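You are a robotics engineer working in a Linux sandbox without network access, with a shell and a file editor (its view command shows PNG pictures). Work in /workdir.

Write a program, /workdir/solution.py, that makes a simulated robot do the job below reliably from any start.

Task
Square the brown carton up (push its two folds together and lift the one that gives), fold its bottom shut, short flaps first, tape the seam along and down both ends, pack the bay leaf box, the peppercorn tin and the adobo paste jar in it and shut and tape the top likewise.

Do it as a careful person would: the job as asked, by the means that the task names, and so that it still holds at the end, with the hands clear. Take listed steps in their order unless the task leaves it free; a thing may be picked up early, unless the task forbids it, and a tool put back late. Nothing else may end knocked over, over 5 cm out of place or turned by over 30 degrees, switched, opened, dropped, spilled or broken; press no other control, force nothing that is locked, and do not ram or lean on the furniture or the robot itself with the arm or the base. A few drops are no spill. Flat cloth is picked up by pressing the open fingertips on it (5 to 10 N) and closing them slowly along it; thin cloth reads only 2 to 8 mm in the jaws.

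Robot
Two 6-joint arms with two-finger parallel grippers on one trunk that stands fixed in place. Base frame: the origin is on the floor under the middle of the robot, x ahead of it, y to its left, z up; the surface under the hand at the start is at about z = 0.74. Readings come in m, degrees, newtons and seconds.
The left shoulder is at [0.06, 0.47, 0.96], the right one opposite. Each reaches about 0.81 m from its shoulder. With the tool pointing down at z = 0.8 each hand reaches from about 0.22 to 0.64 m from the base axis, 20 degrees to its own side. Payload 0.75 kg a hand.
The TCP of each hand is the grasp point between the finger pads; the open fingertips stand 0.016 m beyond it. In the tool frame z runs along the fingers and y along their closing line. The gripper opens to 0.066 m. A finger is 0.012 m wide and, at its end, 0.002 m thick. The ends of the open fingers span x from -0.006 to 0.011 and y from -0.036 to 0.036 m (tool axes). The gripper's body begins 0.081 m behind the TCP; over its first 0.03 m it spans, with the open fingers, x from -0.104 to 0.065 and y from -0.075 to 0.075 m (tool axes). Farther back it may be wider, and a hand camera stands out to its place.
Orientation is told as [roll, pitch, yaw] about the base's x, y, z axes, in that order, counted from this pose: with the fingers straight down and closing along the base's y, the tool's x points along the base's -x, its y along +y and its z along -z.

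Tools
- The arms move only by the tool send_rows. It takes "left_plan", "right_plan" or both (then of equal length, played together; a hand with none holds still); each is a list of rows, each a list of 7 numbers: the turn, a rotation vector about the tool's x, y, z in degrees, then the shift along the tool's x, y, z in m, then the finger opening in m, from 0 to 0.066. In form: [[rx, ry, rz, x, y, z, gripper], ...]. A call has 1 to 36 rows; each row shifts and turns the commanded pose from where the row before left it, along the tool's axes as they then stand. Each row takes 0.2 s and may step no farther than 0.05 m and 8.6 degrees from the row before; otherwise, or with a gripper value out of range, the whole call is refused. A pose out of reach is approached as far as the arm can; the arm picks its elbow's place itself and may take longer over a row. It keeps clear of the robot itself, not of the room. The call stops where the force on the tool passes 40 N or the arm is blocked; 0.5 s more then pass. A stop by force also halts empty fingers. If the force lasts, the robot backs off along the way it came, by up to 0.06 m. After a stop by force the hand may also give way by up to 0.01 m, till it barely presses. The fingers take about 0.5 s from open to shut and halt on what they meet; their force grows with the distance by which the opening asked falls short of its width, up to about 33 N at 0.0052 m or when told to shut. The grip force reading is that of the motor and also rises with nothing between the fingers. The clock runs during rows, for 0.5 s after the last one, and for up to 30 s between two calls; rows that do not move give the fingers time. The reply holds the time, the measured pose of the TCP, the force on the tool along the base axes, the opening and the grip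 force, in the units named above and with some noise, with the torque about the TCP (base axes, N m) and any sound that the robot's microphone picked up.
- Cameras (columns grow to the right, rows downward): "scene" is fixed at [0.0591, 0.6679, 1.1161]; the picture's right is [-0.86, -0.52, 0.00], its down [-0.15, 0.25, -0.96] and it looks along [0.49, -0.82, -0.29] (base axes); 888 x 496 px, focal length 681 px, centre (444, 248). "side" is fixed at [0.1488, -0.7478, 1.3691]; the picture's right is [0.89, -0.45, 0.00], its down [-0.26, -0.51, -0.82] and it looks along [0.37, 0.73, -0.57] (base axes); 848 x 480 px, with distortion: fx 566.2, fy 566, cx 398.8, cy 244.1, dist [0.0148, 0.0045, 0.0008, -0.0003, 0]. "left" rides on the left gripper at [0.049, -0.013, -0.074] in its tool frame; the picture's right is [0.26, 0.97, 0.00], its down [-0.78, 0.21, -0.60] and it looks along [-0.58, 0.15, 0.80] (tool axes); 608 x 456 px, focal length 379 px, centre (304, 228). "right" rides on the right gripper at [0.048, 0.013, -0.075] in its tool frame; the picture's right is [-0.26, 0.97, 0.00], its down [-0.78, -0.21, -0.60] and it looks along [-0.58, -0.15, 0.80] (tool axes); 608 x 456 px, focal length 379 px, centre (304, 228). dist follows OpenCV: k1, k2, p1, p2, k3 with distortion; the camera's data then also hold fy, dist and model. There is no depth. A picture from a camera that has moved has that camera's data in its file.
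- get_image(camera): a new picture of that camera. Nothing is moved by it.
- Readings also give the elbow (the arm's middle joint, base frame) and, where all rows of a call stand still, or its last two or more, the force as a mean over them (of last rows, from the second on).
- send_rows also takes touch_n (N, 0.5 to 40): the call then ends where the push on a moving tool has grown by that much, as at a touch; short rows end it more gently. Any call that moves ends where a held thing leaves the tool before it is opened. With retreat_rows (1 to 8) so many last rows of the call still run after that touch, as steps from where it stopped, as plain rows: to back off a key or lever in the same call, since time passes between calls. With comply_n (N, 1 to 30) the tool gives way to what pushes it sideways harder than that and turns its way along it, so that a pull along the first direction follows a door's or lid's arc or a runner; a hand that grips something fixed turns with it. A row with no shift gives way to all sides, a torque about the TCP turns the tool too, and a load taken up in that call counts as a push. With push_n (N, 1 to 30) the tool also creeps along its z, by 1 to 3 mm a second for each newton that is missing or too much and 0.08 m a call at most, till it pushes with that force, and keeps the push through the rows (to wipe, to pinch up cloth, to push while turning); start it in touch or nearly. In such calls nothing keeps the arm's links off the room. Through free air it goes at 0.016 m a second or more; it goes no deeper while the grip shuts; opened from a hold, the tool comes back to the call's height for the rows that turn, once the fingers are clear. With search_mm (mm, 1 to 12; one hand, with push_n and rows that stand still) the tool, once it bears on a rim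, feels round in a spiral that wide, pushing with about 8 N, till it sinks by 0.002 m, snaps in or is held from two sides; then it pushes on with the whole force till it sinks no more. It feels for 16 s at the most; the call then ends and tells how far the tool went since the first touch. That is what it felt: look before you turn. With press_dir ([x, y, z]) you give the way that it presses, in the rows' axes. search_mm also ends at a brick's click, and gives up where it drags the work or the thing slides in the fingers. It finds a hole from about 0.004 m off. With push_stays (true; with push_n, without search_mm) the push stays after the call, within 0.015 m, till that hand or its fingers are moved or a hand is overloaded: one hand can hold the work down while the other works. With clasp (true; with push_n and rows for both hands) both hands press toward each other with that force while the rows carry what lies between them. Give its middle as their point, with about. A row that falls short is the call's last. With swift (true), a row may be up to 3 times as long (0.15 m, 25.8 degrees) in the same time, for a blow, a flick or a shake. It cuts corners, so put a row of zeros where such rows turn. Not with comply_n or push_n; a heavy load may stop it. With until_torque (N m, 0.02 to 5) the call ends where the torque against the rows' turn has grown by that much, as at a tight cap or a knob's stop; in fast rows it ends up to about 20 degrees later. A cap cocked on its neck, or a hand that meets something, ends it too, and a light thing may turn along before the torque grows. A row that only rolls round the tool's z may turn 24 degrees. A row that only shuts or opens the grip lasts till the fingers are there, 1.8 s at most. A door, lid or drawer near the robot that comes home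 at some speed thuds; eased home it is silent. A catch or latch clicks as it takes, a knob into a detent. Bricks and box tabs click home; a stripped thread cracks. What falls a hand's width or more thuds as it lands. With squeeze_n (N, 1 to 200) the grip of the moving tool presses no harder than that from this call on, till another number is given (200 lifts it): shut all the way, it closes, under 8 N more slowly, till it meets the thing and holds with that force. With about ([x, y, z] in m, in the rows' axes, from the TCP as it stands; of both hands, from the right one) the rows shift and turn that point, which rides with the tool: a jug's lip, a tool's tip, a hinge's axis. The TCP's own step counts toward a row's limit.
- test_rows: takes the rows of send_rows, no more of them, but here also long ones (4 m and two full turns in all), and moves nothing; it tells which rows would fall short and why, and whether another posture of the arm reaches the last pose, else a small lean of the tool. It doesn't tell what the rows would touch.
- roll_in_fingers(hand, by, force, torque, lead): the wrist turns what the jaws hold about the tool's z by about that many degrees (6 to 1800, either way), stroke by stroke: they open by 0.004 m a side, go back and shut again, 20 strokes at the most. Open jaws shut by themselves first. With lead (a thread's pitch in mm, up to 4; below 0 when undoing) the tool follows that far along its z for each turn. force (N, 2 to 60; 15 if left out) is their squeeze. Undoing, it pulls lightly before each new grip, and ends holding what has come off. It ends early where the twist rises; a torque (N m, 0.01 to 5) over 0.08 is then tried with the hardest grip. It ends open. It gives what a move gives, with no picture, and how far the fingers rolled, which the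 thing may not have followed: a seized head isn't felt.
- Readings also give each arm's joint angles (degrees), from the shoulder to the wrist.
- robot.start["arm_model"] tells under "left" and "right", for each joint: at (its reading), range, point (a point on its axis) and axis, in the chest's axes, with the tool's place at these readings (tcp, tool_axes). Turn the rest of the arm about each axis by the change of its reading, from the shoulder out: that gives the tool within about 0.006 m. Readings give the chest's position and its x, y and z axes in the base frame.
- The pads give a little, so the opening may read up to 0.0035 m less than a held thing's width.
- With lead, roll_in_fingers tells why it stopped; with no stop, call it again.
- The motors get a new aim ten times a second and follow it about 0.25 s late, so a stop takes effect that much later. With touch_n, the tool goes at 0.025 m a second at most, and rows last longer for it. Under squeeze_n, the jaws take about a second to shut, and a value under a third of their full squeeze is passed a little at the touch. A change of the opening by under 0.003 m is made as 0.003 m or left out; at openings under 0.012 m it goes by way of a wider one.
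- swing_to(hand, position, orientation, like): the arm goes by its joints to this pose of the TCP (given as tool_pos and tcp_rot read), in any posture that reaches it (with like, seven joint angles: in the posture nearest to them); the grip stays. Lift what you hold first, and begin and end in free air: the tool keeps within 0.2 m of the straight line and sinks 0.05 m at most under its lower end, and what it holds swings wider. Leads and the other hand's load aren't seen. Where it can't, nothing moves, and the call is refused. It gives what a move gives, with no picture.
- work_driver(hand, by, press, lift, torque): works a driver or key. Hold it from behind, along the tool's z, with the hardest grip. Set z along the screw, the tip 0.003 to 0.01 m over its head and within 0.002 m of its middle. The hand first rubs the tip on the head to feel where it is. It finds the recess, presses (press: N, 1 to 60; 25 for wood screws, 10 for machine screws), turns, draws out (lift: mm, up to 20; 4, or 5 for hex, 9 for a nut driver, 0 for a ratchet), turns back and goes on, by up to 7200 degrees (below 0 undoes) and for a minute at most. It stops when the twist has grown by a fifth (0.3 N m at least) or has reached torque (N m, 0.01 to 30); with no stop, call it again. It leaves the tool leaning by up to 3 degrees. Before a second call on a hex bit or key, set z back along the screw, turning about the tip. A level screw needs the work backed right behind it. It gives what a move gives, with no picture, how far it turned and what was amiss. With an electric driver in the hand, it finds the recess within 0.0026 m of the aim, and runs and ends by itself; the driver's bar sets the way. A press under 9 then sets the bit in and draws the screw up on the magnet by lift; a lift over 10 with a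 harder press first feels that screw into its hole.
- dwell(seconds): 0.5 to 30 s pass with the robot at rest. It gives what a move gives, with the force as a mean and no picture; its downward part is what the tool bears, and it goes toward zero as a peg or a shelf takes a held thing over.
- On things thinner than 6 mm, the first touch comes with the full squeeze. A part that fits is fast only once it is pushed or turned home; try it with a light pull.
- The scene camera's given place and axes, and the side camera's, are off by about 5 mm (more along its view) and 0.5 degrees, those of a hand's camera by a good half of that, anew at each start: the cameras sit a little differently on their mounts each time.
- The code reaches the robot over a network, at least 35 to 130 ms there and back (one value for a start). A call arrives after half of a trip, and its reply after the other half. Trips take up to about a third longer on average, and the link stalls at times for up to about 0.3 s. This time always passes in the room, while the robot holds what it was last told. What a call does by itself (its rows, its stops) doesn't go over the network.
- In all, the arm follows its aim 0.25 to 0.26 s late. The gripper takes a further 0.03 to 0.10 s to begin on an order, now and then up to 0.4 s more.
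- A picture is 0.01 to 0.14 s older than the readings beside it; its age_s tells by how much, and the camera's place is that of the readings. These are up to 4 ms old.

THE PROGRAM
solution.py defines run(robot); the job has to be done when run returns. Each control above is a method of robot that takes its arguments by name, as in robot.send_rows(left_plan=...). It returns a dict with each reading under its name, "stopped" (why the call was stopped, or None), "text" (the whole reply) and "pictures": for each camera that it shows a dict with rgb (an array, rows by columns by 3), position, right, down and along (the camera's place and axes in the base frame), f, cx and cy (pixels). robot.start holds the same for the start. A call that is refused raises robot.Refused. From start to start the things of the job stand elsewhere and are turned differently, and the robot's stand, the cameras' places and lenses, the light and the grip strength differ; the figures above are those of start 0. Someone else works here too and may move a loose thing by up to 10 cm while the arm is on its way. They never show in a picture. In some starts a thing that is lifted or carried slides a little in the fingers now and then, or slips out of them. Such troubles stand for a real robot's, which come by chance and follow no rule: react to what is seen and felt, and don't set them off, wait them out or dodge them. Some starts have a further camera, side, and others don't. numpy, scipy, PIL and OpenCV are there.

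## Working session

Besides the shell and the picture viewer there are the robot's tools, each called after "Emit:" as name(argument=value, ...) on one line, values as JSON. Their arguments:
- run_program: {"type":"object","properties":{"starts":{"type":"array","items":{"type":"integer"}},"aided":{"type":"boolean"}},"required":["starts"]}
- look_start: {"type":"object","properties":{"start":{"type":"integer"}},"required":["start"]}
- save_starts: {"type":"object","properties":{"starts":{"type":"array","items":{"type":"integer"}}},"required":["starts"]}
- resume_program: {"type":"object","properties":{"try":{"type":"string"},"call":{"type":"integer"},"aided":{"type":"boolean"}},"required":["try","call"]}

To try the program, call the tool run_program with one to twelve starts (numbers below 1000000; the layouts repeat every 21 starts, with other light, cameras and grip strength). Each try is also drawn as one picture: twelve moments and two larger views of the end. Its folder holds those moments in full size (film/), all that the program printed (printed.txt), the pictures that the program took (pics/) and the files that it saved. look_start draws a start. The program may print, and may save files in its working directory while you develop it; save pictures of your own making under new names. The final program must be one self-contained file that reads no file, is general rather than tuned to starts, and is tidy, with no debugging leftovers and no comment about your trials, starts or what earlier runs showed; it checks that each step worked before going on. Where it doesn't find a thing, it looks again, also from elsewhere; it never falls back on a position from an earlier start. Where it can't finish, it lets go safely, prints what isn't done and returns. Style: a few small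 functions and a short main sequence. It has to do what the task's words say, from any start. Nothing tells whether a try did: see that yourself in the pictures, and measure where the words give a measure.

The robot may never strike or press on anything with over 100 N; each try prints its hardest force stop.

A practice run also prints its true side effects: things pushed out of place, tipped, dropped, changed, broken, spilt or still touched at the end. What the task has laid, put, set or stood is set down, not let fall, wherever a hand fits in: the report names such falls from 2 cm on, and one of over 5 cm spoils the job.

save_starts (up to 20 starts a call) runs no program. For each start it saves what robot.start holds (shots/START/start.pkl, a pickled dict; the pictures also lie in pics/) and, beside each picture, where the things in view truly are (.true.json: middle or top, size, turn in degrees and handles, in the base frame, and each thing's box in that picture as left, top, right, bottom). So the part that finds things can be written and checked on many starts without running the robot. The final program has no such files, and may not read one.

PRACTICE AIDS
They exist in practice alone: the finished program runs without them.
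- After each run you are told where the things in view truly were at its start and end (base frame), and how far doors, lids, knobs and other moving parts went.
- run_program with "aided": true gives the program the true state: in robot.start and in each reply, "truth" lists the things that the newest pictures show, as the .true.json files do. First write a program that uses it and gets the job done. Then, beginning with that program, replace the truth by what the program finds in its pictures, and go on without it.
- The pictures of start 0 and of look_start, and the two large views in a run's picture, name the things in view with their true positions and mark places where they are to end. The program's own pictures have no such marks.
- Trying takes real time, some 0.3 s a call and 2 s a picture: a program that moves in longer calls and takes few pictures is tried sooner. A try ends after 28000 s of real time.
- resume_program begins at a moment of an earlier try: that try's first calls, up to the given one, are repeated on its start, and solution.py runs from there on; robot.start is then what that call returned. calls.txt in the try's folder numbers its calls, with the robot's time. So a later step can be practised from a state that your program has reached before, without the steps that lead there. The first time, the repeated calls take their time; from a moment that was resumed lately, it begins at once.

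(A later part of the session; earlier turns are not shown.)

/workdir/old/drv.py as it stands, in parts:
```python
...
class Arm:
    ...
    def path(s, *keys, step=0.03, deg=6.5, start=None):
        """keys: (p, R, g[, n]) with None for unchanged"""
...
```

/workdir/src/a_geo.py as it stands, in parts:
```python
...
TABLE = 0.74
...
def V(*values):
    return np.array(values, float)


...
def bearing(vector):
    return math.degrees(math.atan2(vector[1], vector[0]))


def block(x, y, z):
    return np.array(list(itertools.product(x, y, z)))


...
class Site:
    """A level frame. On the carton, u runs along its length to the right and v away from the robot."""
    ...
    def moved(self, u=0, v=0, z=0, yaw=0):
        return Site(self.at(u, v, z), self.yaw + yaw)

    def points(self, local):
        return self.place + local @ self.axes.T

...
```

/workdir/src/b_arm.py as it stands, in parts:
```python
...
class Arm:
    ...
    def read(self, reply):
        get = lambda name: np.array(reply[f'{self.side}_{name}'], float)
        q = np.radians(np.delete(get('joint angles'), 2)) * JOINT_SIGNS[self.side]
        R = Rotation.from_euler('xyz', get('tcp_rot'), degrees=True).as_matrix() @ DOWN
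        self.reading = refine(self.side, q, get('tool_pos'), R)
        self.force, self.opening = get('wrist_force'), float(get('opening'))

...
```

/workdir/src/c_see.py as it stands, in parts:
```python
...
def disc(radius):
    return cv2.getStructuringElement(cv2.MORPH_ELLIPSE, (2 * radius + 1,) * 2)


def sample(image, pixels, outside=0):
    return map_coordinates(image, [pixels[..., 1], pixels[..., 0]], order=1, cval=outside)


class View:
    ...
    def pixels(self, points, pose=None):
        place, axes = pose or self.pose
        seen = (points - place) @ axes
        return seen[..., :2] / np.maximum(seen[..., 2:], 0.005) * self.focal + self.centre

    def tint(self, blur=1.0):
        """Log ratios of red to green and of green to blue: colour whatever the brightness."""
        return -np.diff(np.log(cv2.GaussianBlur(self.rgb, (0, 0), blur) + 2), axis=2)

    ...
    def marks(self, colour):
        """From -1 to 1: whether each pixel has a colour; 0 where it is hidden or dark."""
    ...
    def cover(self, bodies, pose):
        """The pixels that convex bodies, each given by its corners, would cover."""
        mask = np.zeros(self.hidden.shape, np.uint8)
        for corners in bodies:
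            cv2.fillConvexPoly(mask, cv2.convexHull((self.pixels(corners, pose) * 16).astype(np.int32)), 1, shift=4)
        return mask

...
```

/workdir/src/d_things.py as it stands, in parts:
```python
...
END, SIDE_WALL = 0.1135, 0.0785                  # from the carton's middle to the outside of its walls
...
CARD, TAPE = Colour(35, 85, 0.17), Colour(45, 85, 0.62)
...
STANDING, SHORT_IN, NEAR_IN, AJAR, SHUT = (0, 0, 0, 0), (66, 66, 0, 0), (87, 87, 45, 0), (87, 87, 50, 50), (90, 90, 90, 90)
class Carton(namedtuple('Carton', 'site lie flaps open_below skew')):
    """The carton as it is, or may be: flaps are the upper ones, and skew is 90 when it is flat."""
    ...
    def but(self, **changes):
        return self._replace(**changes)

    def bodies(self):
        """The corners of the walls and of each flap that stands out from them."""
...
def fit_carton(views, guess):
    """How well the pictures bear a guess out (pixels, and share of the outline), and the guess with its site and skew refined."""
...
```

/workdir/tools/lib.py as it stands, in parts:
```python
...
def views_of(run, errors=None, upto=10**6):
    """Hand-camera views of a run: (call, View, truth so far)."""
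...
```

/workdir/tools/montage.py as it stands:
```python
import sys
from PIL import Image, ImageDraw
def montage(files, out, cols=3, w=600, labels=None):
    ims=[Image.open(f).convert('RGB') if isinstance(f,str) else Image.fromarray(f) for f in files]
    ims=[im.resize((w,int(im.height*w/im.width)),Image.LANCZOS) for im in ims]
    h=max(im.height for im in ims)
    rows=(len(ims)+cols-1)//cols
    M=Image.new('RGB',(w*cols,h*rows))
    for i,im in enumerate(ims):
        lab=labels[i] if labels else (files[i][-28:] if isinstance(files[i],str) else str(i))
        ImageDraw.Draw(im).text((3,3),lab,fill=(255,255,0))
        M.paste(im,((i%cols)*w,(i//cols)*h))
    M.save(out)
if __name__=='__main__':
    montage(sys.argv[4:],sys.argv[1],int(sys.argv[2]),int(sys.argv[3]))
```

```bash
cd /workdir && for f in $(grep -l "turned" runs/0[4-6]*/log.txt); do echo == $f; grep -E "site|turned|saw carton|clasp t" $f | grep -A14 -m1 -B2 "clasp t" | sed -e 's/ o0//g; s/ w [0-9.]* b [-0-9/]*//' | cut -c1-120; done | tail -60; cat src/i_pack.py
```

```text
      saw carton [ 0.403 -0.189] -54.8 err [3 0] 0.6   w 65.0 | inv/-98/23.6/3/1/1/1 0.92 75.9k | inv/-61/23.6/3/1/1/1 0
[211] clasp t=363 l:e6/1/0 F-4/7/2 r:e-6/16/2 F9/-1/-4 t 0/0/-0/1 340/-220/866 -30/90
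[212] turned t=367 l:e-23/-17/2 F-7/6/3 r:e-4/11/2 F9/-1/-5 t 0/0/-0/1 349/-235/866 -30/90
== runs/067_start46/log.txt
      saw carton [ 0.426 -0.101] -95.0 err [ 7 75] -0.4   w 2.0 | lyi/-94/87.6/4/2/2/4 0.92 86.9k | lyi/-94/87.5/4/2/2/4
      saw carton [ 0.399 -0.121] -94.4 err [ 0 -1] -0.1   w 90.5 | lyi/-94/-0.3/1/2/1/0 0.94 112.6k | lyi/-94/-0.3/1/2/1
[142] clasp t=261 l:e2/2/0 F-3/13/3 r:e1/-1/-0 F-6/-10/5 o54 t 0/0/0/0 400/-119/742 -94/0
[143] turned t=267 l:e-31/-20/4 F-11/9/2 r:e-9/18/2 F-7/1/4 o54 t 2/0/0/0 398/-91/742 -101/0
      saw carton [ 0.411 -0.091] -104.1 err [ 1 -1] -0.4   w 90.7 | inv/-98/-0.7/-0/0/0/-14 0.32 42.7k | lyi/-94/-0.4/9/
      saw carton [ 0.41 -0.09] -103.9 err [-1  0] -0.2   w 90.7 | inv/-98/-0.5/7/-2/-14/3 0.15 66.8k | lyi/-94/-0.2/3/-0
      saw carton [ 0.411 -0.091] -104.3 err [0 0] -0.6   w 90.7 | lyi/-104/-0.3/2/1/1/-3 0.90 110.9k
[166] clasp t=303 l:e3/-1/1 F-5/14/4 r:e0/-2/-2 F-6/-10/0 o54 t 2/0/1/0 412/-91/742 -104/0
[167] turned t=309 l:e-30/-24/2 F-11/11/2 r:e-9/14/-2 F-7/2/5 o54 t 2/0/1/0 407/-79/742 -109/0
      saw carton [ 0.411 -0.078] -109.2 err [1 0] -0.0   w 90.7 | inv/-98/-0.6/-5/1/12/-5 0.15 46.1k | lyi/-104/-0.3/5/-
      saw carton [ 0.41  -0.078] -109.3 err [0 0] -0.1   w 90.7 | inv/-98/-0.2/2/-7/-7/-1 0.15 63.4k | lyi/-104/-0.2/3/0
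      saw carton [ 0.41  -0.079] -109.5 err [ 0 -1] -0.3   w 90.7 | lyi/-109/-0.2/2/1/1/1 0.88 108.1k
[190] clasp t=342 l:e4/1/-1 F-5/14/3 r:e1/-1/2 F-7/-10/5 o54 t 2/0/1/0 410/-79/742 -109/0
[191] turned t=348 l:e-34/-24/5 F-9/10/4 r:e-9/17/-0 F-6/2/3 o54 t 2/0/1/0 410/-62/742 -113/0
      saw carton [ 0.416 -0.066] -112.3 err [2 0] 0.1   w 90.7 | inv/-98/0.7/-9/-14/3/-4 0.11 42.5k | lyi/-110/-0.6/5/-0
      saw carton [ 0.415 -0.066] -112.4 err [1 0] 0.0   w 90.7 | inv/-98/-0.1/1/-10/0/-2 0.12 61.3k | lyi/-110/-0.0/3/0/
      saw carton [ 0.415 -0.067] -112.6 err [ 0 -1] -0.2   w 90.7 | lyi/-112/-0.0/3/1/2/0 0.87 108.5k
== runs/067_start61/log.txt
      saw carton [ 0.417 -0.105] -95.3 err [-28 133] -13.3 old  w 10.2 | lyi/-95/80.7/0/-0/1/0 0.88 91.4k | lyi/-95/80.7
      saw carton [ 0.384 -0.123] -100.0 err [-2 -6] -0.5   w 90.9 | lyi/-98/-1.3/1/-2/1/0 0.72 112.8k | lyi/-98/12.5/-2/
[204] clasp t=351 l:e2/0/-0 F-0/10/2 r:e1/0/2 F-3/-9/-2 o54 t 0/-0/0/0 387/-120/742 -99/0
[205] turned t=357 l:e-31/-21/1 F-10/11/2 r:e-9/15/2 F-7/2/4 o54 t 0/-0/0/0 391/-83/742 -104/0
      saw carton [ 0.393 -0.088] -104.1 err [ 0 -6] -0.4   w 90.9 | inv/-98/-1.6/0/1/-7/4 0.09 42.8k | lyi/-100/-0.9/7/-
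      saw carton [ 0.394 -0.088] -103.7 err [ 0 -6] -0.1   w 90.9 | inv/-98/-1.3/-15/-12/-0/-5 0.09 61.5k | lyi/-100/-0.
      saw carton [ 0.392 -0.088] -104.0 err [-1 -6] -0.4   w 90.9 | lyi/-104/-0.7/0/-2/1/0 0.73 109.1k
[227] clasp t=388 l:e2/-1/-1 F-1/11/2 r:e2/-1/3 F-6/-8/1 o54 t 0/-0/1/0 392/-88/742 -103/0
[228] turned t=394 l:e-31/-23/1 F-11/11/2 r:e-9/16/0 F-7/2/5 o54 t 1/-0/1/0 387/-72/745 -105/2
      saw carton [ 0.4   -0.078] -106.6 err [ 2 -3] -0.5   w 89.6 | inv/-98/-0.8/2/1/1/10 0.12 44.9k | lyi/-104/1.2/-0/-
      saw carton [ 0.4   -0.078] -106.5 err [ 2 -3] -0.4   w 89.6 | inv/-98/-0.8/0/-12/-3/-3 0.09 64.0k | lyi/-104/1.2/2
      saw carton [ 0.4   -0.079] -106.7 err [ 2 -4] -0.7   w 89.6 | lyi/-106/1.1/1/-1/-1/0 0.87 111.3k
[250] clasp t=426 l:e-13/-12/-1 F-8/7/3 r:e3/3/5 F-5/-5/2 o54 t 0/-0/1/0 386/-87/774 -102/16
[251] turned t=432 l:e-30/-22/2 F-11/10/2 r:e-7/15/2 F-7/0/3 o54 t 0/-1/1/0 364/-13/881 -55/99
      saw carton [ 0.319 -0.119] -145.0 err [-11 -58] -88.9   w 88.7 | inv/-98/1.1/-1/0/0/6 0.50 34.7k | lyi/-107/6.7/-9
      saw carton [ 0.334 -0.063] -56.6 err [ 3 -2] -0.5   w 88.7 | inv/-98/-1.6/3/2/-3/6 0.80 60.5k | lyi/-107/12.6/-0/-
      saw carton [ 0.332 -0.065] -55.7 err [ 2 -4] 0.4   w 88.7 | inv/-98/-0.5/4/3/-1/3 0.80 61.0k | lyi/-107/9.2/12/0/-
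== runs/068_start107/log.txt
== runs/068_start232/log.txt
== runs/068_start65/log.txt
== runs/069_start331/log.txt
      saw carton [ 0.429 -0.226] -87.9 err [4 0] 0.4   w 90.0 | inv/-92/-2.2/90/90/90/86 0.72 66.7k | inv/-92/-2.1/87/87
    site [ 0.35 -0.18] -98 cost 1.4 {} 
[389] clasp t=682 l:e3/-0/-1 F-5/15/3 r:e2/-3/-0 F7/-10/-3 t -0/0/-1/1 348/-233/866 -88/90
[390] turned t=686 l:e3/0/-2 F-3/13/3 r:e0/-1/1 F2/-9/-5 t -0/0/-1/1 298/-140/869 -130/90
      saw carton [ 0.361 -0.188] -129.9 err [4 2] 0.5   w 90.0 | inv/-130/0.8/90/90/86/52 0.84 66.2k | inv/-88/0.8/90/90
[401] clasp t=704 l:e-3/-2/0 F-10/16/3 r:e2/-1/1 F13/-5/-3 t -0/0/-1/1 299/-141/866 -130/90
[402] turned t=710 l:e3/2/-1 F-2/15/4 r:e1/1/1 F2/-7/-6 t -0/0/-0/1 381/-108/866 141/90
      saw carton [ 0.336 -0.167] -219.1 err [4 1] 0.4   w 90.0 | inv/-220/-0.7/90/90/127/89 0.93 68.3k | inv/-130/6.3/90
[412] clasp t=729 l:e-4/-2/1 F-7/9/2 r:e2/-2/1 F12/-5/-5 t -0/0/-0/1 383/-110/866 140/90
[413] turned t=734 l:e3/2/1 F-6/15/4 r:e-1/0/1 F7/-8/-4 t -0/0/-0/1 418/-188/866 81/90
      saw carton [ 0.346 -0.175] -278.5 err [4 1] 0.7   w 90.0 | inv/-279/1.0/90/90/88/89 0.85 65.9k | inv/-219/-0.6/90/
[424] clasp t=753 l:e5/1/-1 F-1/11/4 r:e-0/-1/-3 F-5/-8/3 t -0/0/-0/1 418/-190/866 81/90
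[425] turned t=755 l:e4/2/-2 F-5/16/3 r:e-0/-0/-1 F-9/-6/2 t -0/0/-0/1 418/-189/866 80/90
      saw carton [ 0.346 -0.174] -279.4 err [4 2] 0.3   w 90.0 | inv/-279/1.0/90/90/88/88 0.90 66.0k | inv/-279/1.0/90/9
[437] clasp t=776 l:e4/1/2 F-2/14/4 r:e5/-2/2 F-0/-10/-2 t -0/0/-0/1 418/-189/866 80/90
[438] turned t=778 l:e3/1/2 F-6/16/3 r:e0/-1/-1 F-7/-6/2 t -0/0/-0/1 418/-190/866 80/90
      saw carton [ 0.346 -0.175] -279.6 err [4 2] 0.7   w 90.0 | inv/-279/1.1/90/90/88/88 0.88 65.1k | inv/-279/1.1/90/9


# ---------------------------------------------------------------- packing

# The fingers tilt along the thing's azimuth and grip it off its middle by along; lean and veer help them to reach.
Grasp = namedtuple('Grasp', 'side azimuth tilt along lean veer', defaults=(0, 0))
PACKING_TILT = 27
LIFT = {'left': 0.08, 'right': 0.2}              # the right hand has to pass over the carton
SLOTS = {BAY.name: (-1, 1), TIN.name: (1, 1), JAR.name: (1, -1)}      # corners of the carton


def grasping(kind, item, grasp, grip=OPEN):
    way = heading(grasp.azimuth)
    axes = turn(way, grasp.lean) @ pointing(grasp.azimuth + grasp.veer, grasp.tilt)
    return item.at(0, 0, kind.hull[3] - 0.009) + way * grasp.along, axes, grip, NONE


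def grasp_cost(room, kind, item, grasp):
    pose = grasping(kind, item, grasp)
    stages = pose, raised(pose, LIFT[grasp.side])
    if any(inverse(grasp.side, *stage[:2]) is None for stage in stages):
        return 1000.0
    return float(max(room.strain(grasp.side, stage, (kind, TRAY), 0.013) for stage in stages))


def packing_grasp(room, kind, item):
    """The cost of the best grasp with which the right hand can put a thing into the carton, and that grasp."""
    radial = bearing(item.place - SHOULDER['right'])
    azimuths = (item.yaw, item.yaw + 180) if kind.period else radial + np.arange(-60, 61, 15)
    grasps = [Grasp('right', azimuth, PACKING_TILT + more, 0.02 * (kind is BAY)) for azimuth in azimuths for more in (0, 7, 14)]
    unease = lambda grasp: 1 - cosd(grasp.azimuth - radial) + over(grasp.tilt, PACKING_TILT, 7)
    return min((grasp_cost(room, kind, item, grasp) + unease(grasp), grasp) for grasp in grasps)


def fetching_grasp(room, kind, item):
    """Likewise for any grasp of either hand that will do to bring the thing nearer."""
    grasps = []
    for side, tilt, lean in itertools.product(SHOULDER, (5, 20, 30, 40, 48), (0, -7, 7, -14, 14, -20, 20)):
        if kind.period:
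            ways = itertools.product((item.yaw, item.yaw + 180), (0, -0.025, 0.025), (0, -12, 12))
        else:
            ways = [(bearing(item.place - SHOULDER[side]) + turned, 0, 0) for turned in range(-90, 91, 15)]
        grasps += [Grasp(side, azimuth, tilt, along, lean, veer) for azimuth, along, veer in ways]
    unease = lambda grasp: np.sum((V(*grasp[2:]) / V(45, 0.03, 10, 10)) ** 2)
    return min((grasp_cost(room, kind, item, grasp) + unease(grasp) + 0.3 * (1 - cosd(grasp.azimuth - bearing(item.place - SHOULDER[grasp.side]))), grasp) for grasp in grasps)


def halfway(room, kind, grasp):
    """The cost of the best free spot where the right hand can take a thing over, that spot, and the grasp that sets it down."""
    tray, best = room.site(TRAY), (np.inf, None, None)
    for x, y, yaw in itertools.product(np.arange(room.front + 0.04, room.back - 0.03, 0.015),
                                       np.arange(-0.01, 0.19, 0.015), (35, 55, 75, 95)):
        item = Site(V(x, y, TABLE), yaw)
        foot = item.points(rim_points(kind))
        on_tray = np.all(np.abs((foot - tray.place) @ tray.axes)[:, :2] < V(0.069, 0.114))
        cost = over(-room.gap(foot, (kind, TRAY) if on_tray else (kind,)), -0.018, 0.005) + ((y - 0.07) / 0.1) ** 2
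        if cost < min(best[0], 8):
            cost += min(grasp_cost(room, kind, item, Grasp('right', yaw, PACKING_TILT + more, 0.02 * (kind is BAY))) + more / 7
                        for more in (0, 7))
            for azimuth in (yaw, yaw - 180) if kind.period else (yaw - 40, yaw - 130):
                way = Grasp(grasp.side, azimuth, grasp.tilt, grasp.along)
                best = min(best, (cost + grasp_cost(room, kind, item, way), item, way), key=lambda choice: choice[0])
    return best


def route(room, kind):
    """The cost of packing a thing, its first grasp, and the spot and grasp to set it down with if it needs a second."""
    direct = *packing_grasp(room, kind, room.site(kind)), None
    if direct[0] < 3:
        return direct
    cost, grasp = fetching_grasp(room, kind, room.site(kind))
    further, *relay = halfway(room, kind, grasp)
    return direct if direct[0] < 3 + cost + further else (3 + cost + further, grasp, relay)


def check_held(arm, kind):
    if not 0.042 < arm.opening < 0.058:
        raise Trouble(f'the {kind.name} is not in the fingers')


def pick(rig, arm, kind, item, grasp):
    send(rig, arm, raised(grasping(kind, item, grasp), LIFT[arm.side]))
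    item = hover_over(rig, arm, kind, item, raised(grasping(kind, item, grasp), 0.06))
    pose = grasping(kind, item, grasp)
    rig.one(arm, arm.line(raised(pose, 0.03)))
    rig.settle(arm)
    rig.one(arm, arm.line(pose, step=0.008))
    rig.settle(arm)
    rig.one(arm, [(*pose[:2], 0, NONE)] * 6, squeeze_n=9 if kind is BAY else 16)
    show('gripped', kind)
    check_held(arm, kind)
    rig.one(arm, arm.line(raised(arm.pose, 0.03), raised(arm.pose, LIFT[arm.side]), step=0.018))
    show('lifted', kind)
    check_held(arm, kind)
    rig.look(arm)


def put_down(rig, arm, kind, item, grasp):
    pose = grasping(kind, item, grasp, 0)
    send(rig, arm, raised(pose, LIFT[arm.side]))
    rig.one(arm, arm.line(raised(pose, 0.02), step=0.02))
    rig.settle(arm)
    rig.one(arm, arm.line(raised(pose, -0.002), step=0.005))
    show('put', kind)
    check_held(arm, kind)
    rig.one(arm, arm.line(*[(None, None, OPEN)] * 4, raised((*pose[:2], OPEN), LIFT[arm.side]), step=0.015))
    show('let go', kind)


def put_in(rig, kind, box):
    """Lowers a thing between the open flaps, moves it over to its corner and lets go of it on the floor."""
    arm, (end, side) = rig.right, SLOTS[kind.name]
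    axes = box.axes @ pointing(90 * side, PACKING_TILT)
    at = lambda u, v, z, lean=0: (box.at(end * u, side * v, kind.hull[3] - 0.005 + z), turn(box.v, -end * lean) @ axes)
    way_in = [at(0, 0.018, 0.155), at(0, 0.041, 0.135), at(0, 0.042, 0.06), at(0.04, 0.042, 0.025, 9)]
    rig.travel(None, (*at(0, 0.018, 0.2), 0))
    rig.settle(arm)
    rig.move(right=arm.line(*way_in, step=0.012))
    rig.settle(arm)
    show('in', kind)
    rig.move(right=arm.line(at(0.04, 0.042, 0.003, 9), step=0.005))
    show('floor', kind)
    check_held(arm, kind)
    rig.move(right=arm.line(*[(None, None, 0.062)] * 4, at(0.04, 0.042, 0.04, 9), *way_in[2::-1], at(0, 0.018, 0.21), step=0.012))
    show('packed', kind)
```

```bash
cd /workdir && cat > tools/flapdata.py <<'E'
import sys; sys.path.insert(0,'/workdir/tools')
from lib import *
def say(*a,**k): pass
def told(*a): pass
import lib; lib.say=say; lib.told=told; lib.FITS=[]
def carton_looks(run):
    """(calls, views, true carton) for each look at the erected carton"""
    out=[]; log=open(glob.glob(f'/workdir/runs/{run}')[0]+'/log.txt').read()
    vs=views_of(run); i=0
    while i<len(vs):
        c,v,T=vs[i]; group=[v]
        if i+1<len(vs) and vs[i+1][0]==c+1 and v.arm.side=='left': group.append(vs[i+1][1]); T=vs[i+1][2]; i+=1
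        i+=1
        if 'left wall' not in T or T['left wall']['now']<80 or T['brown carton']['tilt']<80: continue
        a,b=V(*T['left wall']['centre']),V(*T['right wall']['centre']); mid=(a+b)/2
        site=Site(V(*mid[:2],TABLE),bearing(b-a))
        p,R=group[-1].pose
        if np.linalg.norm(p-(mid+V(-0.05,-0.22,0.38)))>0.06: continue
        lie='inverted' if mid[2]>0.83 else 'upright'
        f=[T.get(n+(' bottom flap' if lie=='inverted' else ' top flap'),{}).get('now',-1) for n in('left','right','front','back')]
        out.append((c,group,site,lie,f))
    return out
E
cat > /tmp/t1.py <<'E'
import sys; sys.path.insert(0,'/workdir/tools')
from flapdata import *
ims=[];labs=[]
for s in (316,318,320,323,324,326,327,329,331,332,335):
    for c,views,site,lie,f in carton_looks(f'069_start{s}'):
        if min(f[:2])<80 or f[3]<30 or c>400 and s==331: continue
        if site.yaw>0: site=site.moved(yaw=-180)
        _,share,ct=fit_carton(views,Carton(site,lie,SHUT,True,0)); ct=ct.but(flaps=SHUT)
        res=[]
        for v in views:
            m=v.marks(CARD); base=cv2.dilate(v.cover(ct.bodies(),v.pose),disc(3))
            for fl in ((90,90,53,90),(90,90,90,53)):
                ex=(v.cover(ct.but(flaps=fl).bodies(),v.pose)>0)&(base==0)
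                res.append('%4d:%5.2f'%(ex.sum(),(m[ex]>0.3).mean() if ex.any() else 0))
        print(s,c,'%3.0f %3.0f'%tuple(f[2:]),'sh %.2f'%share,' '.join(res))
        if len(views)==1: ims.append(views[0].file); labs.append(f'{s} {c} {f[2]:.0f}/{f[3]:.0f}')
montage(ims[:12],'/workdir/view/a.png',4,450,labs)
E
python3 /tmp/t1.py
```

```text
316 209  90  53 sh 0.78  532: 0.00  458: 0.85
316 229  90  53 sh 0.52    0: 0.00 1140: 0.00
316 256  53  53 sh 0.81  549: 0.91  246: 0.33  504: 0.70  478: 0.81
316 262  53  53 sh 0.76  690: 0.92  277: 0.56  491: 0.74  497: 0.84
316 283  90  53 sh 0.84  488: 0.00  485: 0.80
316 288  53  53 sh 0.76  639: 0.93  248: 0.70  498: 0.71  484: 0.83
316 309  90  53 sh 0.87  491: 0.04  509: 0.80
316 314  53  53 sh 0.76  666: 0.96  251: 0.78  483: 0.72  499: 0.82
316 333  90  53 sh 0.84  487: 0.01  514: 0.82
318 180  90  89 sh 0.85  518: 0.12  456: 0.01
318 199  90  89 sh 0.13  413: 0.00  679: 0.00
318 225  53  53 sh 0.85  552: 0.80  225: 0.72  472: 0.85  501: 0.78
318 231  53  53 sh 0.85  594: 0.78  239: 0.48  476: 0.86  501: 0.77
318 242  53  53 sh 0.83  656: 0.77  233: 0.63  496: 0.85  489: 0.80
318 249  53  53 sh 0.78  660: 0.77  236: 0.65  489: 0.84  490: 0.79
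320 212  90  53 sh 0.83  480: 0.15  469: 0.77
320 230  90  53 sh 0.00    0: 0.00    0: 0.00
320 257  53  52 sh 0.79  572: 0.90  236: 0.69  465: 0.81  506: 0.81
320 263  53  52 sh 0.79  707: 0.88  251: 0.42  483: 0.88  516: 0.80
320 280  52  52 sh 0.74  654: 0.95  282: 0.72  492: 0.84  451: 0.90
320 301  90  53 sh 0.82  485: 0.00  466: 0.86
320 306  53  53 sh 0.72  650: 0.91  252: 0.66  465: 0.86  441: 0.78
320 327  90  53 sh 0.81  475: 0.01  470: 0.84
320 332  53  53 sh 0.73  672: 0.93  255: 0.61  473: 0.84  465: 0.78
320 354  90  53 sh 0.84  450: 0.18  490: 0.77
323 228  90  53 sh 0.84  493: 0.28  497: 0.82
323 233  53  53 sh 0.83  560: 0.83  251: 0.49  532: 0.76  521: 0.76
323 255  90  53 sh 0.87  483: 0.17  510: 0.80
323 260  53  53 sh 0.85  544: 0.80  227: 0.74  477: 0.74  496: 0.76
323 271  53  53 sh 0.76  672: 0.88  249: 0.23  485: 0.79  516: 0.75
324 221  90  86 sh 0.83  487: 0.05  464: 0.00
324 237  90  85 sh 0.00    0: 0.00    0: 0.00
324 262  53  42 sh 0.71  690: 0.87  225: 0.09  420: 0.70  522: 0.61
324 268  53  42 sh 0.84  747: 0.88  257: 0.08  463: 0.67  517: 0.55
324 275  53  42 sh 0.83  643: 0.87  238: 0.00  455: 0.64  522: 0.51
324 284  53  42 sh 0.84  589: 0.90  229: 0.07  438: 0.66  496: 0.52
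326 214  90  53 sh 0.84  496: 0.01  467: 0.81
326 234  90  53 sh 0.12    0: 0.00  548: 0.00
326 261  53  52 sh 0.69  647: 0.87  266: 0.72  478: 0.76  493: 0.72
326 267  53  52 sh 0.70  695: 0.83  284: 0.59  512: 0.79  501: 0.76
326 290  90  53 sh 0.88  444: 0.00  482: 0.78
326 308  90  53 sh 0.00    0: 0.00    0: 0.00
326 334  53  53 sh 0.71  634: 0.83  236: 0.66  447: 0.81  492: 0.74
326 340  53  53 sh 0.70  650: 0.86  229: 0.72  459: 0.75  526: 0.73
326 351  53  53 sh 0.72  599: 0.89  214: 0.69  447: 0.79  478: 0.76
327 243  90  88 sh 0.78  505: 0.68  461: 0.00
327 248  53  53 sh 0.84  573: 0.96  272: 0.07  512: 0.86  498: 0.78
327 275  85  52 sh 0.80  469: 0.03  500: 0.81
327 294  86  52 sh 0.00    0: 0.00    0: 0.00
327 323  53  44 sh 0.84  531: 0.82  179: 0.05  440: 0.76  532: 0.73
327 329  53  44 sh 0.80  528: 0.91  182: 0.07  444: 0.79  550: 0.72
327 335  53  44 sh 0.83  538: 0.99  147: 0.00  493: 0.78  545: 0.66
329 235  90  86 sh 0.84  527: 0.10  465: 0.00
329 251  90  85 sh 0.28    0: 0.00   16: 0.00
329 278  53  53 sh 0.82  563: 0.89  252: 0.45  521: 0.78  499: 0.79
329 284  53  53 sh 0.82  618: 0.98  251: 0.79  525: 0.80  505: 0.86
329 307  90  53 sh 0.84  514: 0.08  503: 0.83
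329 328  90  53 sh 0.57    0: 0.00 1194: 0.00
329 354  53  53 sh 0.84  609: 0.97  220: 0.77  493: 0.82  527: 0.82
329 360  53  53 sh 0.80  606: 0.99  218: 0.75  500: 0.80  538: 0.83
329 375  52  52 sh 0.80  621: 0.96  262: 0.77  524: 0.75  475: 0.93
329 399  90  53 sh 0.78  499: 0.00  504: 0.88
329 404  53  53 sh 0.79  592: 1.00  231: 0.77  498: 0.82  504: 0.86
329 426  90  53 sh 0.81  495: 0.05  511: 0.87
329 446  90  53 sh 0.00    0: 0.00    0: 0.00
329 473  53  53 sh 0.76  608: 0.98  225: 0.75  494: 0.79  523: 0.87
331 232  90  53 sh 0.84  485: 0.00  471: 0.76
331 237  53  53 sh 0.73  664: 0.99  258: 0.83  493: 0.71  488: 0.76
331 254  52  52 sh 0.79  702: 0.96  296: 0.82  503: 0.77  470: 0.77
331 273  90  86 sh 0.86  490: 0.00  464: 0.02
331 289  90  85 sh 0.00    0: 0.00    0: 0.00
331 313  90  90 sh 0.80  747: 0.00  318: 0.00  504: 0.00  497: 0.01
331 319  90  90 sh 0.77  721: 0.00  298: 0.00  514: 0.00  501: 0.00
331 341  90  90 sh 0.74  567: 0.00  404: 0.04
331 358  90  90 sh 0.00    0: 0.00    0: 0.00
331 380  90  90 sh 0.72  594: 0.00  345: 0.00  554: 0.00  394: 0.05
331 395  90  90 sh 0.85  596: 0.00  172: 0.00  363: 0.00  606: 0.00
332 215  90  85 sh 0.84  521: 0.04  479: 0.01
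332 231  53  52 sh 0.72  597: 0.77  276: 0.30  507: 0.77  484: 0.73
332 246  52  52 sh 0.65  706: 0.78  307: 0.66  526: 0.77  470: 0.80
332 267  90  88 sh 0.80  527: 0.01  491: 0.00
332 281  53  53 sh 0.71  614: 0.76  274: 0.14  507: 0.77  477: 0.74
332 305  90  90 sh 0.83  511: 0.01  495: 0.00
332 322  53  53 sh 0.72  641: 0.80  272: 0.00  500: 0.77  486: 0.72
332 345  90  90 sh 0.83  503: 0.02  483: 0.01
335 184  90  89 sh 0.81  518: 0.01  445: 0.00
335 205  90  89 sh 0.00    0: 0.00    0: 0.00
335 232  53  53 sh 0.84  523: 0.81  226: 0.83  485: 0.84  470: 0.71
335 238  53  53 sh 0.84  557: 0.80  231: 0.52  505: 0.83  509: 0.74
335 245  53  53 sh 0.81  582: 0.88  203: 0.68  521: 0.88  463: 0.74
335 252  53  53 sh 0.79  585: 0.87  197: 0.71  517: 0.89  469: 0.75
```

View /workdir/view/a.png

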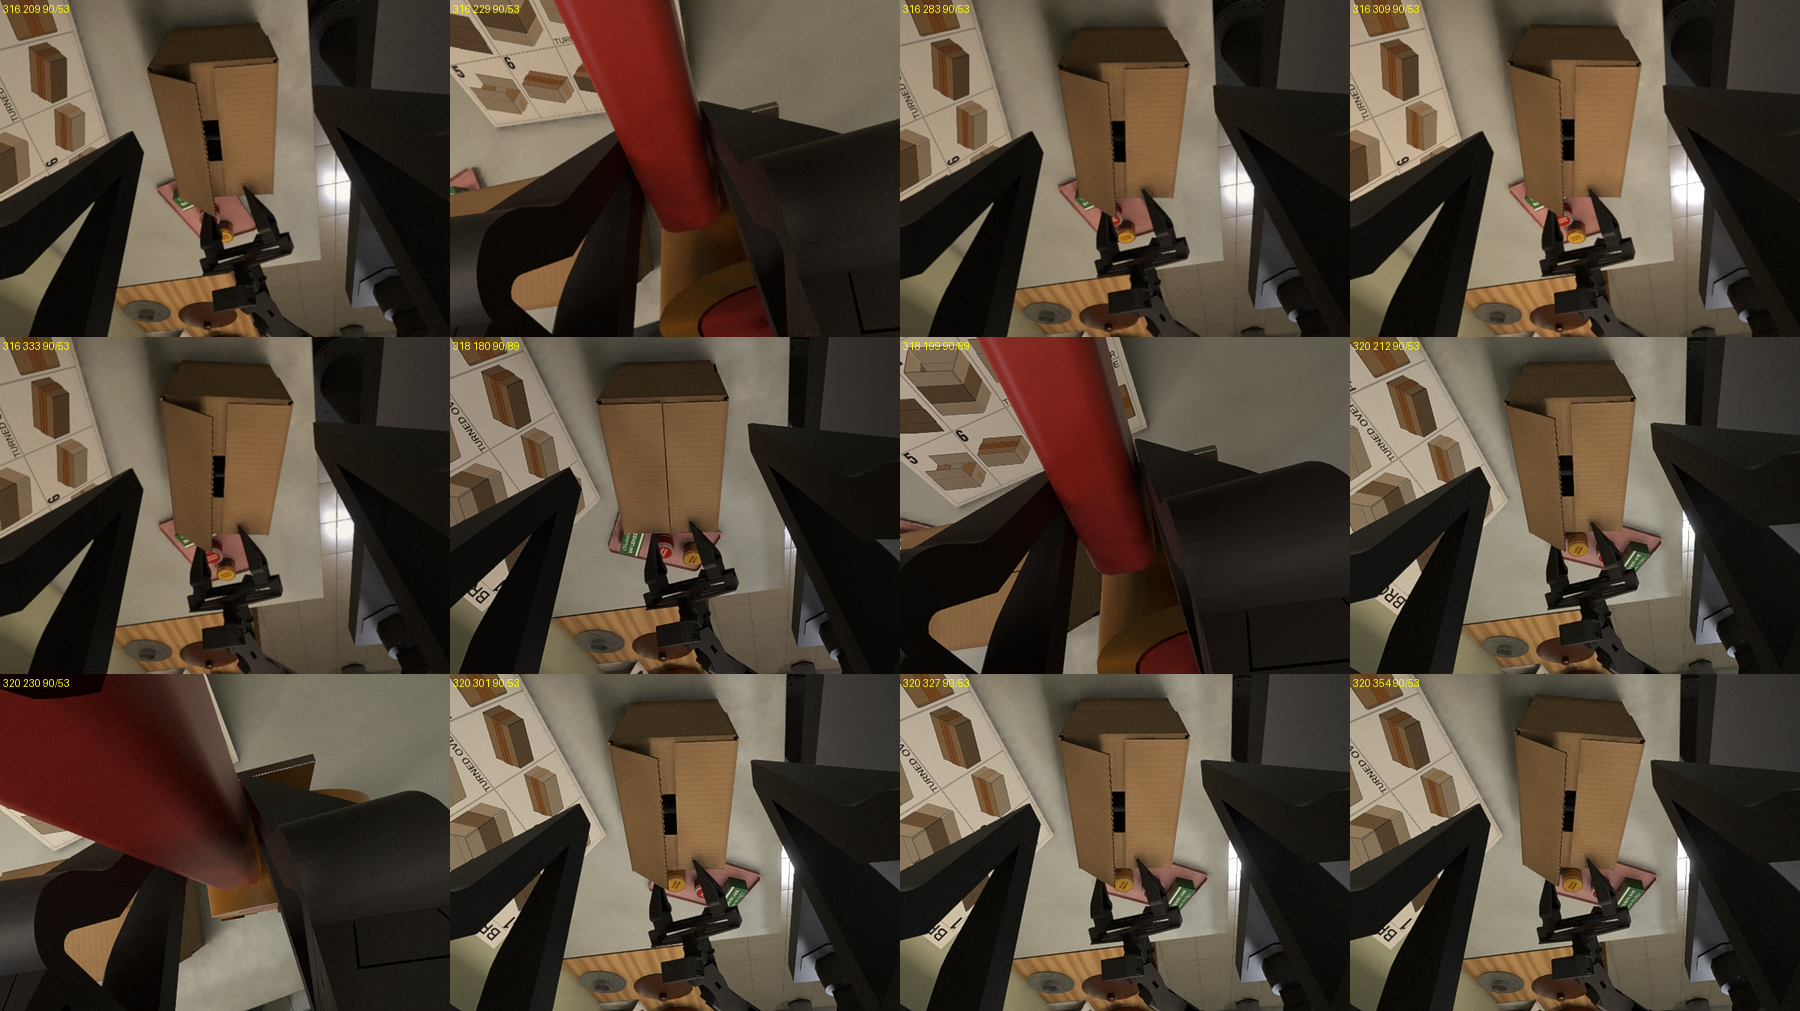

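```bash
cd /workdir && grep -l "rip" runs/0[3-6]*/log.txt | tr '\n' ' '; cat > /tmp/t2.py <<'E'
import sys; sys.path.insert(0,'/workdir/tools')
from flapdata import *
def slit(view, rim):
    light=sample(view.rgb.mean(2), view.pixels(rim.points(block(np.linspace(-0.02,0.02,9), np.arange(-0.04,0.04,0.001), [0.002])))).reshape(9,-1)
    light=np.median(light,0)
    return (light<0.4*np.median(light)).sum(), light.min()/np.median(light)
res={}
for s in (316,318,320,323,324,326,327,329,331,332,335):
    for c,views,site,lie,f in carton_looks(f'069_start{s}'):
        if min(f[:2])<80 or f[3]<30 or c>460 and s==331 or views[-1].arm.opening<0.05: continue
        if site.yaw>0: site=site.moved(yaw=-180)
        _,share,ct=fit_carton(views,Carton(site,lie,SHUT,True,0)); ct=ct.but(flaps=SHUT)
        res.setdefault((f[2]>75,f[3]>75),[]).append('%d/%.2f'%slit(views[-1],ct.rim))
        if s==331 and c>260:
            rim=ct.rim
            for v in views:
                w=v.tint(0.5).sum(2)
                row=lambda pts:' '.join('%3.0f'%(100*x) for x in sample(w,v.pixels(rim.points(np.array(pts)))))
                vs=np.arange(-0.048,0.049,0.008)
                print(c,v.arm.side[0],'top',row([(0.06,y,0.003) for y in vs]),'| wall',row([(END,y,-0.02) for y in vs]))
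                if v.arm.side=='right': print('      down',row([(END,0,-z) for z in np.arange(0,0.07,0.004)]))
print(res)
E
python3 /tmp/t2.py
```

```text
runs/034_start10/log.txt runs/043_start10/log.txt runs/046_start10/log.txt runs/047_start10/log.txt runs/048_start10/log.txt runs/056_start10/log.txt runs/057_start10/log.txt runs/058_start10/log.txt runs/059_start10/log.txt runs/062_start10/log.txt runs/063_start10/log.txt runs/064_start10/log.txt runs/069_start324/log.txt runs/069_start331/log.txt 273 r top  74  75  76  75  75  72  83  73  75  76  76  77  77 | wall  74  75  75  76  75  75  76  75  75  75  77  75  76
      down  74  84  78  74  76  76  75  75  74  74  74  73  73  74  74  74  74  75
313 l top  80  79  78 111 162 159 161 162 161 103  76  76  76 | wall  76  78  78  79  92 162 159 160 159 161 158  77  75
313 r top  74  74  73  94 107 111 112 117 123  74  71  72  72 | wall  74  76  74 114 117 117 116 115 116  81  73  75  74
      down 107 123 122 124 119 116 114 114 116 114  99  84  75  75  74  74  73  72
319 l top  80  80  79 113 164 162 162 162 162 100  77  76  76 | wall  76  79  79  80  92 160 160 160 162 160 155  78  76
319 r top  73  72  71  97 106 108 112 116 122  72  69  70  69 | wall  73  73  72 108 113 111 111 111 110  79  72  71  71
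      down  97 120 117 117 116 111 111 113 113 112 102  85  74  72  73  73  73  72
341 r top  76  75  74  95 139 139 146 150 155 100  77  77  78 | wall  73  72  73  90  86  78  72  68  65  75  76  74  75
      down  97  79  73  71  70  72  73  74  72  71  74  76  76  75  74  73  73  74
380 l top  75  74  74  95 167 166 166 168 169 119  76  76  75 | wall  75  75  76  74 112 163 160 162 167 166 151  77  75
380 r top  69  69  69 111 127 132 135 137 144  75  72  71  71 | wall  74  73  72  64  57  55  54  56  56  76  73  75  74
      down  56  56  56  57  57  54  52  52  52  52  53  53  56  64  71  74  73  73
395 l top  75  76  78 117 161 162 166 165 165 104  81  80  79 | wall  72  72  73  72  72 134 155 156 156 156 156 123  76
395 r top  72  72  72  86  98 102 104 108 109  82  74  74  73 | wall  69  69  70  68  69  70  75  78  83  70  71  70  68
      down  66  75  80  77  76  75  76  77  75  73  73  73  73  74  74  74  74  76
407 l top  78  76  76  75  73  73  77  73  74  75  75  74  75 | wall  75  73  74  73  73  77  74  73  74  74  74  75  75
407 r top  74  72  70  70  69  69  64  69  70  70  70  70  69 | wall  66  67  64  65  64  47  38  36  29  27  24  24  22
      down  41  42  40  42  40  38  36  38  38  39  40  46  51  55  58  59  60  59
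418 l top  76  77  79  79  80  80  84  77  78  76  75  74  75 | wall  73  73  74  76  77  78  78  81  78  79  79  77  77
418 r top  71  72  75  76  76  75  68  73  73  73  71  70  69 | wall  79  74  78  76  74  78  77  75  77  78  75  76  76
      down  75  81  76  76  78  77  77  76  76  77  77  78  79  78  77  76  76  75
430 l top  75  76  78  80  79  80  86  78  78  77  77  75  74 | wall  72  73  74  75  76  77  78  80  79  79  78  78  77
430 r top  70  71  74  74  75  74  72  73  74  72  70  69  69 | wall  74  75  74  75  74  74  74  75  75  74  77  75  76
      down  72  79  75  73  74  74  74  74  74  75  75  76  75  74  75  75  75  74
443 l top  75  76  79  79  79  79  85  78  77  77  76  75  74 | wall  73  73  74  75  75  76  77  86  79  79  78  78  76
443 r top  71  71  73  74  75  75  71  73  73  72  70  70  68 | wall  72  72  74  74  73  74  76  75  75  75  75  73  76
      down  72  79  76  72  75  76  75  74  74  74  74  74  75  75  75  75  74  73
456 l top  76  77  78  79  80  79  84  78  78  77  76  76  75 | wall  73  73  74  75  77  77  78  83  79  80  79  78  76
456 r top  70  70  73  74  74  74  75  73  73  71  71  69  69 | wall  73  75  73  75  76  76  74  75  75  72  73  73  75
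      down  73  80  76  73  74  74  74  73  73  74  74  75  75  75  75  76  75  74
{(True, False): ['20/0.03', '16/0.02', '17/0.01', '14/0.02', '17/0.02', '18/0.02', '16/0.02', '13/0.06', '17/0.02', '14/0.02', '19/0.01', '15/0.02', '17/0.03', '17/0.03', '18/0.03', '16/0.02', '18/0.01'], (False, False): ['35/0.01', '34/0.01', '35/0.02', '34/0.02', '34/0.03', '35/0.02', '35/0.02', '36/0.02', '35/0.02', '37/0.02', '36/0.03', '35/0.04', '35/0.04', '35/0.03', '35/0.03', '35/0.03', '26/0.29', '7/0.28', '19/0.13', '19/0.29', '35/0.02', '35/0.01', '35/0.02', '36/0.01', '35/0.02', '35/0.04', '39/0.12', '29/0.16', '12/0.23', '35/0.04', '35/0.01', '35/0.02', '35/0.03', '36/0.03', '35/0.04', '35/0.02', '35/0.06', '36/0.04', '36/0.02', '35/0.02', '36/0.03', '35/0.02', '34/0.01', '34/0.03', '34/0.02', '35/0.02'], (True, True): ['0/0.58', '0/0.67', '0/0.63', '1/0.39', '0/0.48', '0/0.94', '0/0.93', '0/0.89', '0/0.94', '0/0.94', '0/0.85', '0/0.93', '0/0.94', '0/0.93', '0/0.92', '1/0.39', '0/0.49', '0/0.55', '0/0.54', '0/0.72']}
```

```bash
cd /workdir && for s in 320 322 323 327 329 331 324 332; do echo "== $s"; sed -n '/CHECKPOINT plan/,/CHECKPOINT square/p' runs/069_start$s/log.txt | grep -E "saw flat|site|slid|swivelled|TROUBLE|probe" | sed -e 's/ o[0-9]*//g; s/ b [-0-9/]* t [-0-9/]*//; s/F[-0-9/]* //g; s/share.*//; s/l:e[-0-9/]* //' | cut -c1-120 | head -19; done; for s in 316 318 320 323 324 326 327 329 331 332 335; do grep CHECKPOINT runs/069_start$s/log.txt | head -4 | while read a n c; do echo -n "$n:$(awk -v c=$c '$1==c{print $2}' runs/069_start$s/calls.txt) "; done; echo; done
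```

```text
== 320
      saw flat carton [ 0.373 -0.212] -60.7 err [-2 -2] -0.7  
    site [ 0.378 -0.145] -93 cost 2.6 {7: 1.5} present 24.6
[81] swivelled -32 t=140 r:e-0/1/-1 w 2.0 384/-121/742 -96/0
      saw flat carton [ 0.372 -0.197] -96.2 err [-5 -1] -0.2  
    site [ 0.363 -0.143] -96 cost 1.4 {} present 6.8
[93] slid t=155 r:e2/4/1 w 2.0 368/-139/742 -96/0
      saw flat carton [ 0.356 -0.215] -96.2 err [-4 -1] -0.2  
    site [ 0.363 -0.143] -96 cost 1.4 {} present 1.6
[111] probe table -0.1 span 366.4 shrink 3.8 t=183 r:e1/4/2 w 18.0 366/-136/742 -96/0
== 322
      saw flat carton [ 0.459 -0.269] -119.1 err [-4 -3] -0.1  
    site [ 0.363 -0.131] -83 cost 2.6 {7: 1.5} present 1097.5
[58] slid t=126 r:e2/-4/0 w 2.0 416/-151/742 -127/0
      saw flat carton [ 0.366 -0.213] -127.2 err [-4 -3] -0.2  
    site [ 0.359 -0.143] -85 cost 3.0 {7: 1.5} present 463.7
[70] swivelled 42 t=145 r:e-29/75/128 J22/-23/-11/-4/34/23 w 2.0 415/-150/742 -127/0
      saw flat carton [ 0.361 -0.211] -127.5 err [-9  0] -0.5  
    site [ 0.363 -0.146] -83 cost 3.0 {7: 1.5} present 434.5
TROUBLE the right arm cannot swing: it found no way there; nothing moved @ ['square_up', 'place_flat', 'swivel', 'travel
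TROUBLE stopped in row 3 (right hand): the forcen the tool passed its limit at 58 N (the readings are from after the sto
      saw flat carton [ 0.28  -0.261] -127.2 err [-3 -4] 0.8  
    site [ 0.363 -0.143] -83 cost 2.9 {7: 1.5} present 393.1
[99] slid t=183 r:e-6/2/-0 w 2.0 409/-147/742 -127/0
      saw flat carton [ 0.361 -0.21 ] -127.0 err [-3 -3] 0.0  
    site [ 0.355 -0.144] -86 cost 3.0 {7: 1.5} present 405.7
[111] swivelled 41 t=203 r:e-29/70/129 J21/-24/-12/-3/35/22 w 2.0 409/-147/742 -127/0
      saw flat carton [ 0.359 -0.208] -126.0 err [-5  0] 1.0  
    site [ 0.355 -0.14 ] -86 cost 3.0 {7: 1.5} present 343.9
TROUBLE the right arm cannot swing: it found no way there; nothing moved @ ['square_up', 'place_flat', 'swivel', 'travel
== 323
      saw flat carton [ 0.445 -0.221] -89.1 err [ 0 -1] 0.9  
    site [ 0.37  -0.185] -79 cost 5.2 {7: 1.5} present 13.1
[79] slid t=131 r:e3/0/-0 w 2.0 390/-180/742 -91/0
      saw flat carton [ 0.385 -0.257] -91.2 err [-4 -2] -0.2  
    site [ 0.37  -0.185] -79 cost 5.2 {7: 1.5} present 16.0
[88] swivelled 12 t=146 r:e1/1/6 w 2.0 378/-177/742 -81/0
      saw flat carton [ 0.386 -0.254] -81.3 err [-3 -3] -0.3  
    site [ 0.363 -0.184] -81 cost 4.2 {6: 0.6} present 7.4
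[99] slid t=160 r:e2/2/-0 w 2.0 367/-182/742 -82/0
      saw flat carton [ 0.374 -0.259] -81.9 err [-3 -3] 0.1  
    site [ 0.363 -0.185] -82 cost 4.5 {2: 0.6, 6: 0.6} present 4.5
[123] probe table 0.1 span 367.5 shrink 3.4 t=197 r:e-4/5/-1 w 16.5 363/-176/742 -82/0
== 327
      saw flat carton [ 0.485 -0.311] -98.9 err [ 3 -3] 1.1  
    site [ 0.374 -0.149] -82 cost 2.8 {7: 1.5} present 483.0
[82] slid t=157 r:e8/-3/1 w 2.0 399/-151/742 -104/0
      saw flat carton [ 0.381 -0.226] -103.7 err [ 0 -3] 0.3  
    site [ 0.374 -0.149] -82 cost 2.8 {7: 1.5} present 17.5
[94] swivelled 22 t=176 r:e0/8/6 w 2.0 387/-148/742 -86/0
      saw flat carton [ 0.391 -0.226] -85.9 err [-1 -3] 0.1  
    site [ 0.363 -0.144] -86 cost 2.4 {2: 0.5, 6: 0.6} present 11.6
[110] slid t=195 r:e3/-4/1 w 2.0 365/-144/742 -87/0
      saw flat carton [ 0.366 -0.222] -87.8 err [-3 -3] -0.8  
    site [ 0.374 -0.149] -82 cost 2.8 {7: 1.5} present 5.3
[121] swivelled 6 t=211 r:e-1/1/4 w 2.0 361/-143/742 -84/0
      saw flat carton [ 0.366 -0.221] -84.9 err [-3 -3] -0.9  
    site [ 0.366 -0.146] -85 cost 1.9 {} present 2.6
[137] probe table -0.1 span 367.4 shrink 3.3 t=236 r:e-2/3/-3 w 16.9 361/-139/742 -85/0
== 329
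      saw flat carton [ 0.436 -0.279] -70.4 err [-5 -8] -1.4  
    site [ 0.389 -0.215] -87 cost 9.0 {2: 2.3, 7: 1.5} present 14.4
[79] slid t=140 r:e4/-1/2 w 2.0 380/-212/742 -72/0
      saw flat carton [ 0.397 -0.291] -73.0 err [-5 -7] -1.0  
    site [ 0.389 -0.215] -87 cost 9.0 {2: 2.3, 7: 1.5} present 15.8
[91] swivelled -14 t=159 r:e-2/1/0 w 2.0 400/-200/742 -88/0
      saw flat carton [ 0.395 -0.281] -89.5 err [-7 -6] -1.5  
    site [ 0.385 -0.214] -89 cost 7.5 {0: 0.6, 2: 2.2} present 11.1
[102] slid t=173 r:e1/3/2 w 2.0 390/-206/742 -88/0
      saw flat carton [ 0.386 -0.288] -89.0 err [-7 -7] -1.0  
    site [ 0.378 -0.215] -89 cost 7.4 {2: 2.4} present 7.8
[120] probe table 1.0 span 366.6 shrink 2.3 t=200 r:e-5/6/-3 w 16.9 388/-200/742 -89/0
[133] probe table 1.0 span 366.9 shrink 3.2 t=221 r:e-5/6/-4 w 18.6 387/-201/742 -88/0
== 331
      saw flat carton [ 0.322 -0.243] -98.9 err [ 3 -1] 1.1  
    site [ 0.351 -0.165] -99 cost 2.2 {} present 3.2
[63] probe table -0.6 span 367.8 shrink -0.1 t=110 r:e-3/-1/-2 w 6.9 327/-165/750 -99/4
[72] probe table -0.6 span 367.9 shrink 0.6 t=125 r:e-4/-0/-4 w 7.1 325/-165/750 -99/4
[83] probe table -0.6 span 367.7 shrink 0.3 t=143 r:e-3/-1/-4 w 7.2 326/-166/751 -98/4
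[88] probe table -0.6 span 367.5 shrink 0.1 t=152 r:e-3/-1/-3 w 7.4 329/-166/750 -98/4
TROUBLE the folds did not give @ ['square_up', 'square', 'spring_open']
      saw flat carton [ 0.323 -0.241] -97.4 err [ 5 -1] 1.6  
    site [ 0.355 -0.165] -97 cost 2.2 {} present 3.1
[110] probe table -0.3 span 367.8 shrink 0.2 t=185 r:e-4/-0/-3 w 7.6 329/-163/750 -98/4
[115] probe table -0.3 span 368.4 shrink 1.0 t=194 r:e-4/0/-4 w 7.8 328/-163/749 -98/3
[120] probe table -0.3 span 367.9 shrink 0.4 t=203 r:e-4/-1/-3 w 8.2 328/-164/750 -97/4
[127] probe table -0.3 span 368.1 shrink 4.3 t=215 r:e1/1/-0 w 18.4 333/-166/743 -96/0
== 324
      saw flat carton [ 0.461 -0.327] -82.4 err [ 1 -5] -0.4  
    site [ 0.392 -0.208] -82 cost 4.4 {} present 121.3
[92] slid t=155 r:e3/-3/1 w 2.0 403/-207/742 -86/0
      saw flat carton [ 0.408 -0.287] -85.4 err [ 1 -5] 0.6  
    site [ 0.378 -0.208] -85 cost 4.3 {} present 11.5
[103] slid t=169 r:e6/-6/1 w 2.0 382/-203/742 -87/0
      saw flat carton [ 0.386 -0.283] -86.3 err [ 0 -5] 0.7  
    site [ 0.374 -0.206] -86 cost 4.3 {} present 4.8
[118] probe table -0.9 span 369.1 shrink 3.2 t=192 r:e-5/2/-3 w 16.6 381/-200/742 -88/0
== 332
      saw flat carton [ 0.316 -0.299] -92.0 err [-10  -6] -1.0  
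    site [ 0.408 -0.184] -92 cost 7.9 {2: 5.3} present 16.6
[80] slid t=142 r:e-1/-1/1 w 2.0 411/-179/742 -87/0
      saw flat carton [ 0.406 -0.26 ] -87.8 err [-9 -7] -0.8  
    site [ 0.399 -0.185] -94 cost 9.1 {2: 5.0, 7: 1.5} present 11.5
[92] swivelled -6 t=158 r:e0/-0/1 w 2.0 417/-174/742 -94/0
      saw flat carton [ 0.403 -0.256] -94.4 err [-9 -7] -0.4  
    site [ 0.4   -0.185] -94 cost 7.5 {2: 4.9} present 11.7
[108] probe table 0.3 span 369.5 shrink 3.2 t=181 r:e1/2/-1 w 17.0 420/-173/742 -95/0
survey:107.4 plan:140.3 square:224.0 upend:257.0 
survey:103.6 plan:103.6 square:184.3 upend:212.4 
survey:87.6 plan:122.0 square:215.1 upend:244.7 
survey:85.5 plan:116.9 square:228.5 upend:258.9 
survey:109.2 plan:139.4 square:223.9 upend:255.2 
survey:95.5 plan:95.5 square:219.3 upend:248.6 
survey:107.0 plan:140.9 square:268.0 upend:298.8 
survey:96.0 plan:126.1 square:253.6 upend:286.9 
survey:87.6 plan:87.6 square:246.7 upend:276.2 
survey:100.4 plan:125.4 square:212.1 upend:241.2 
survey:89.2 plan:89.2 square:164.8 upend:194.2 
```

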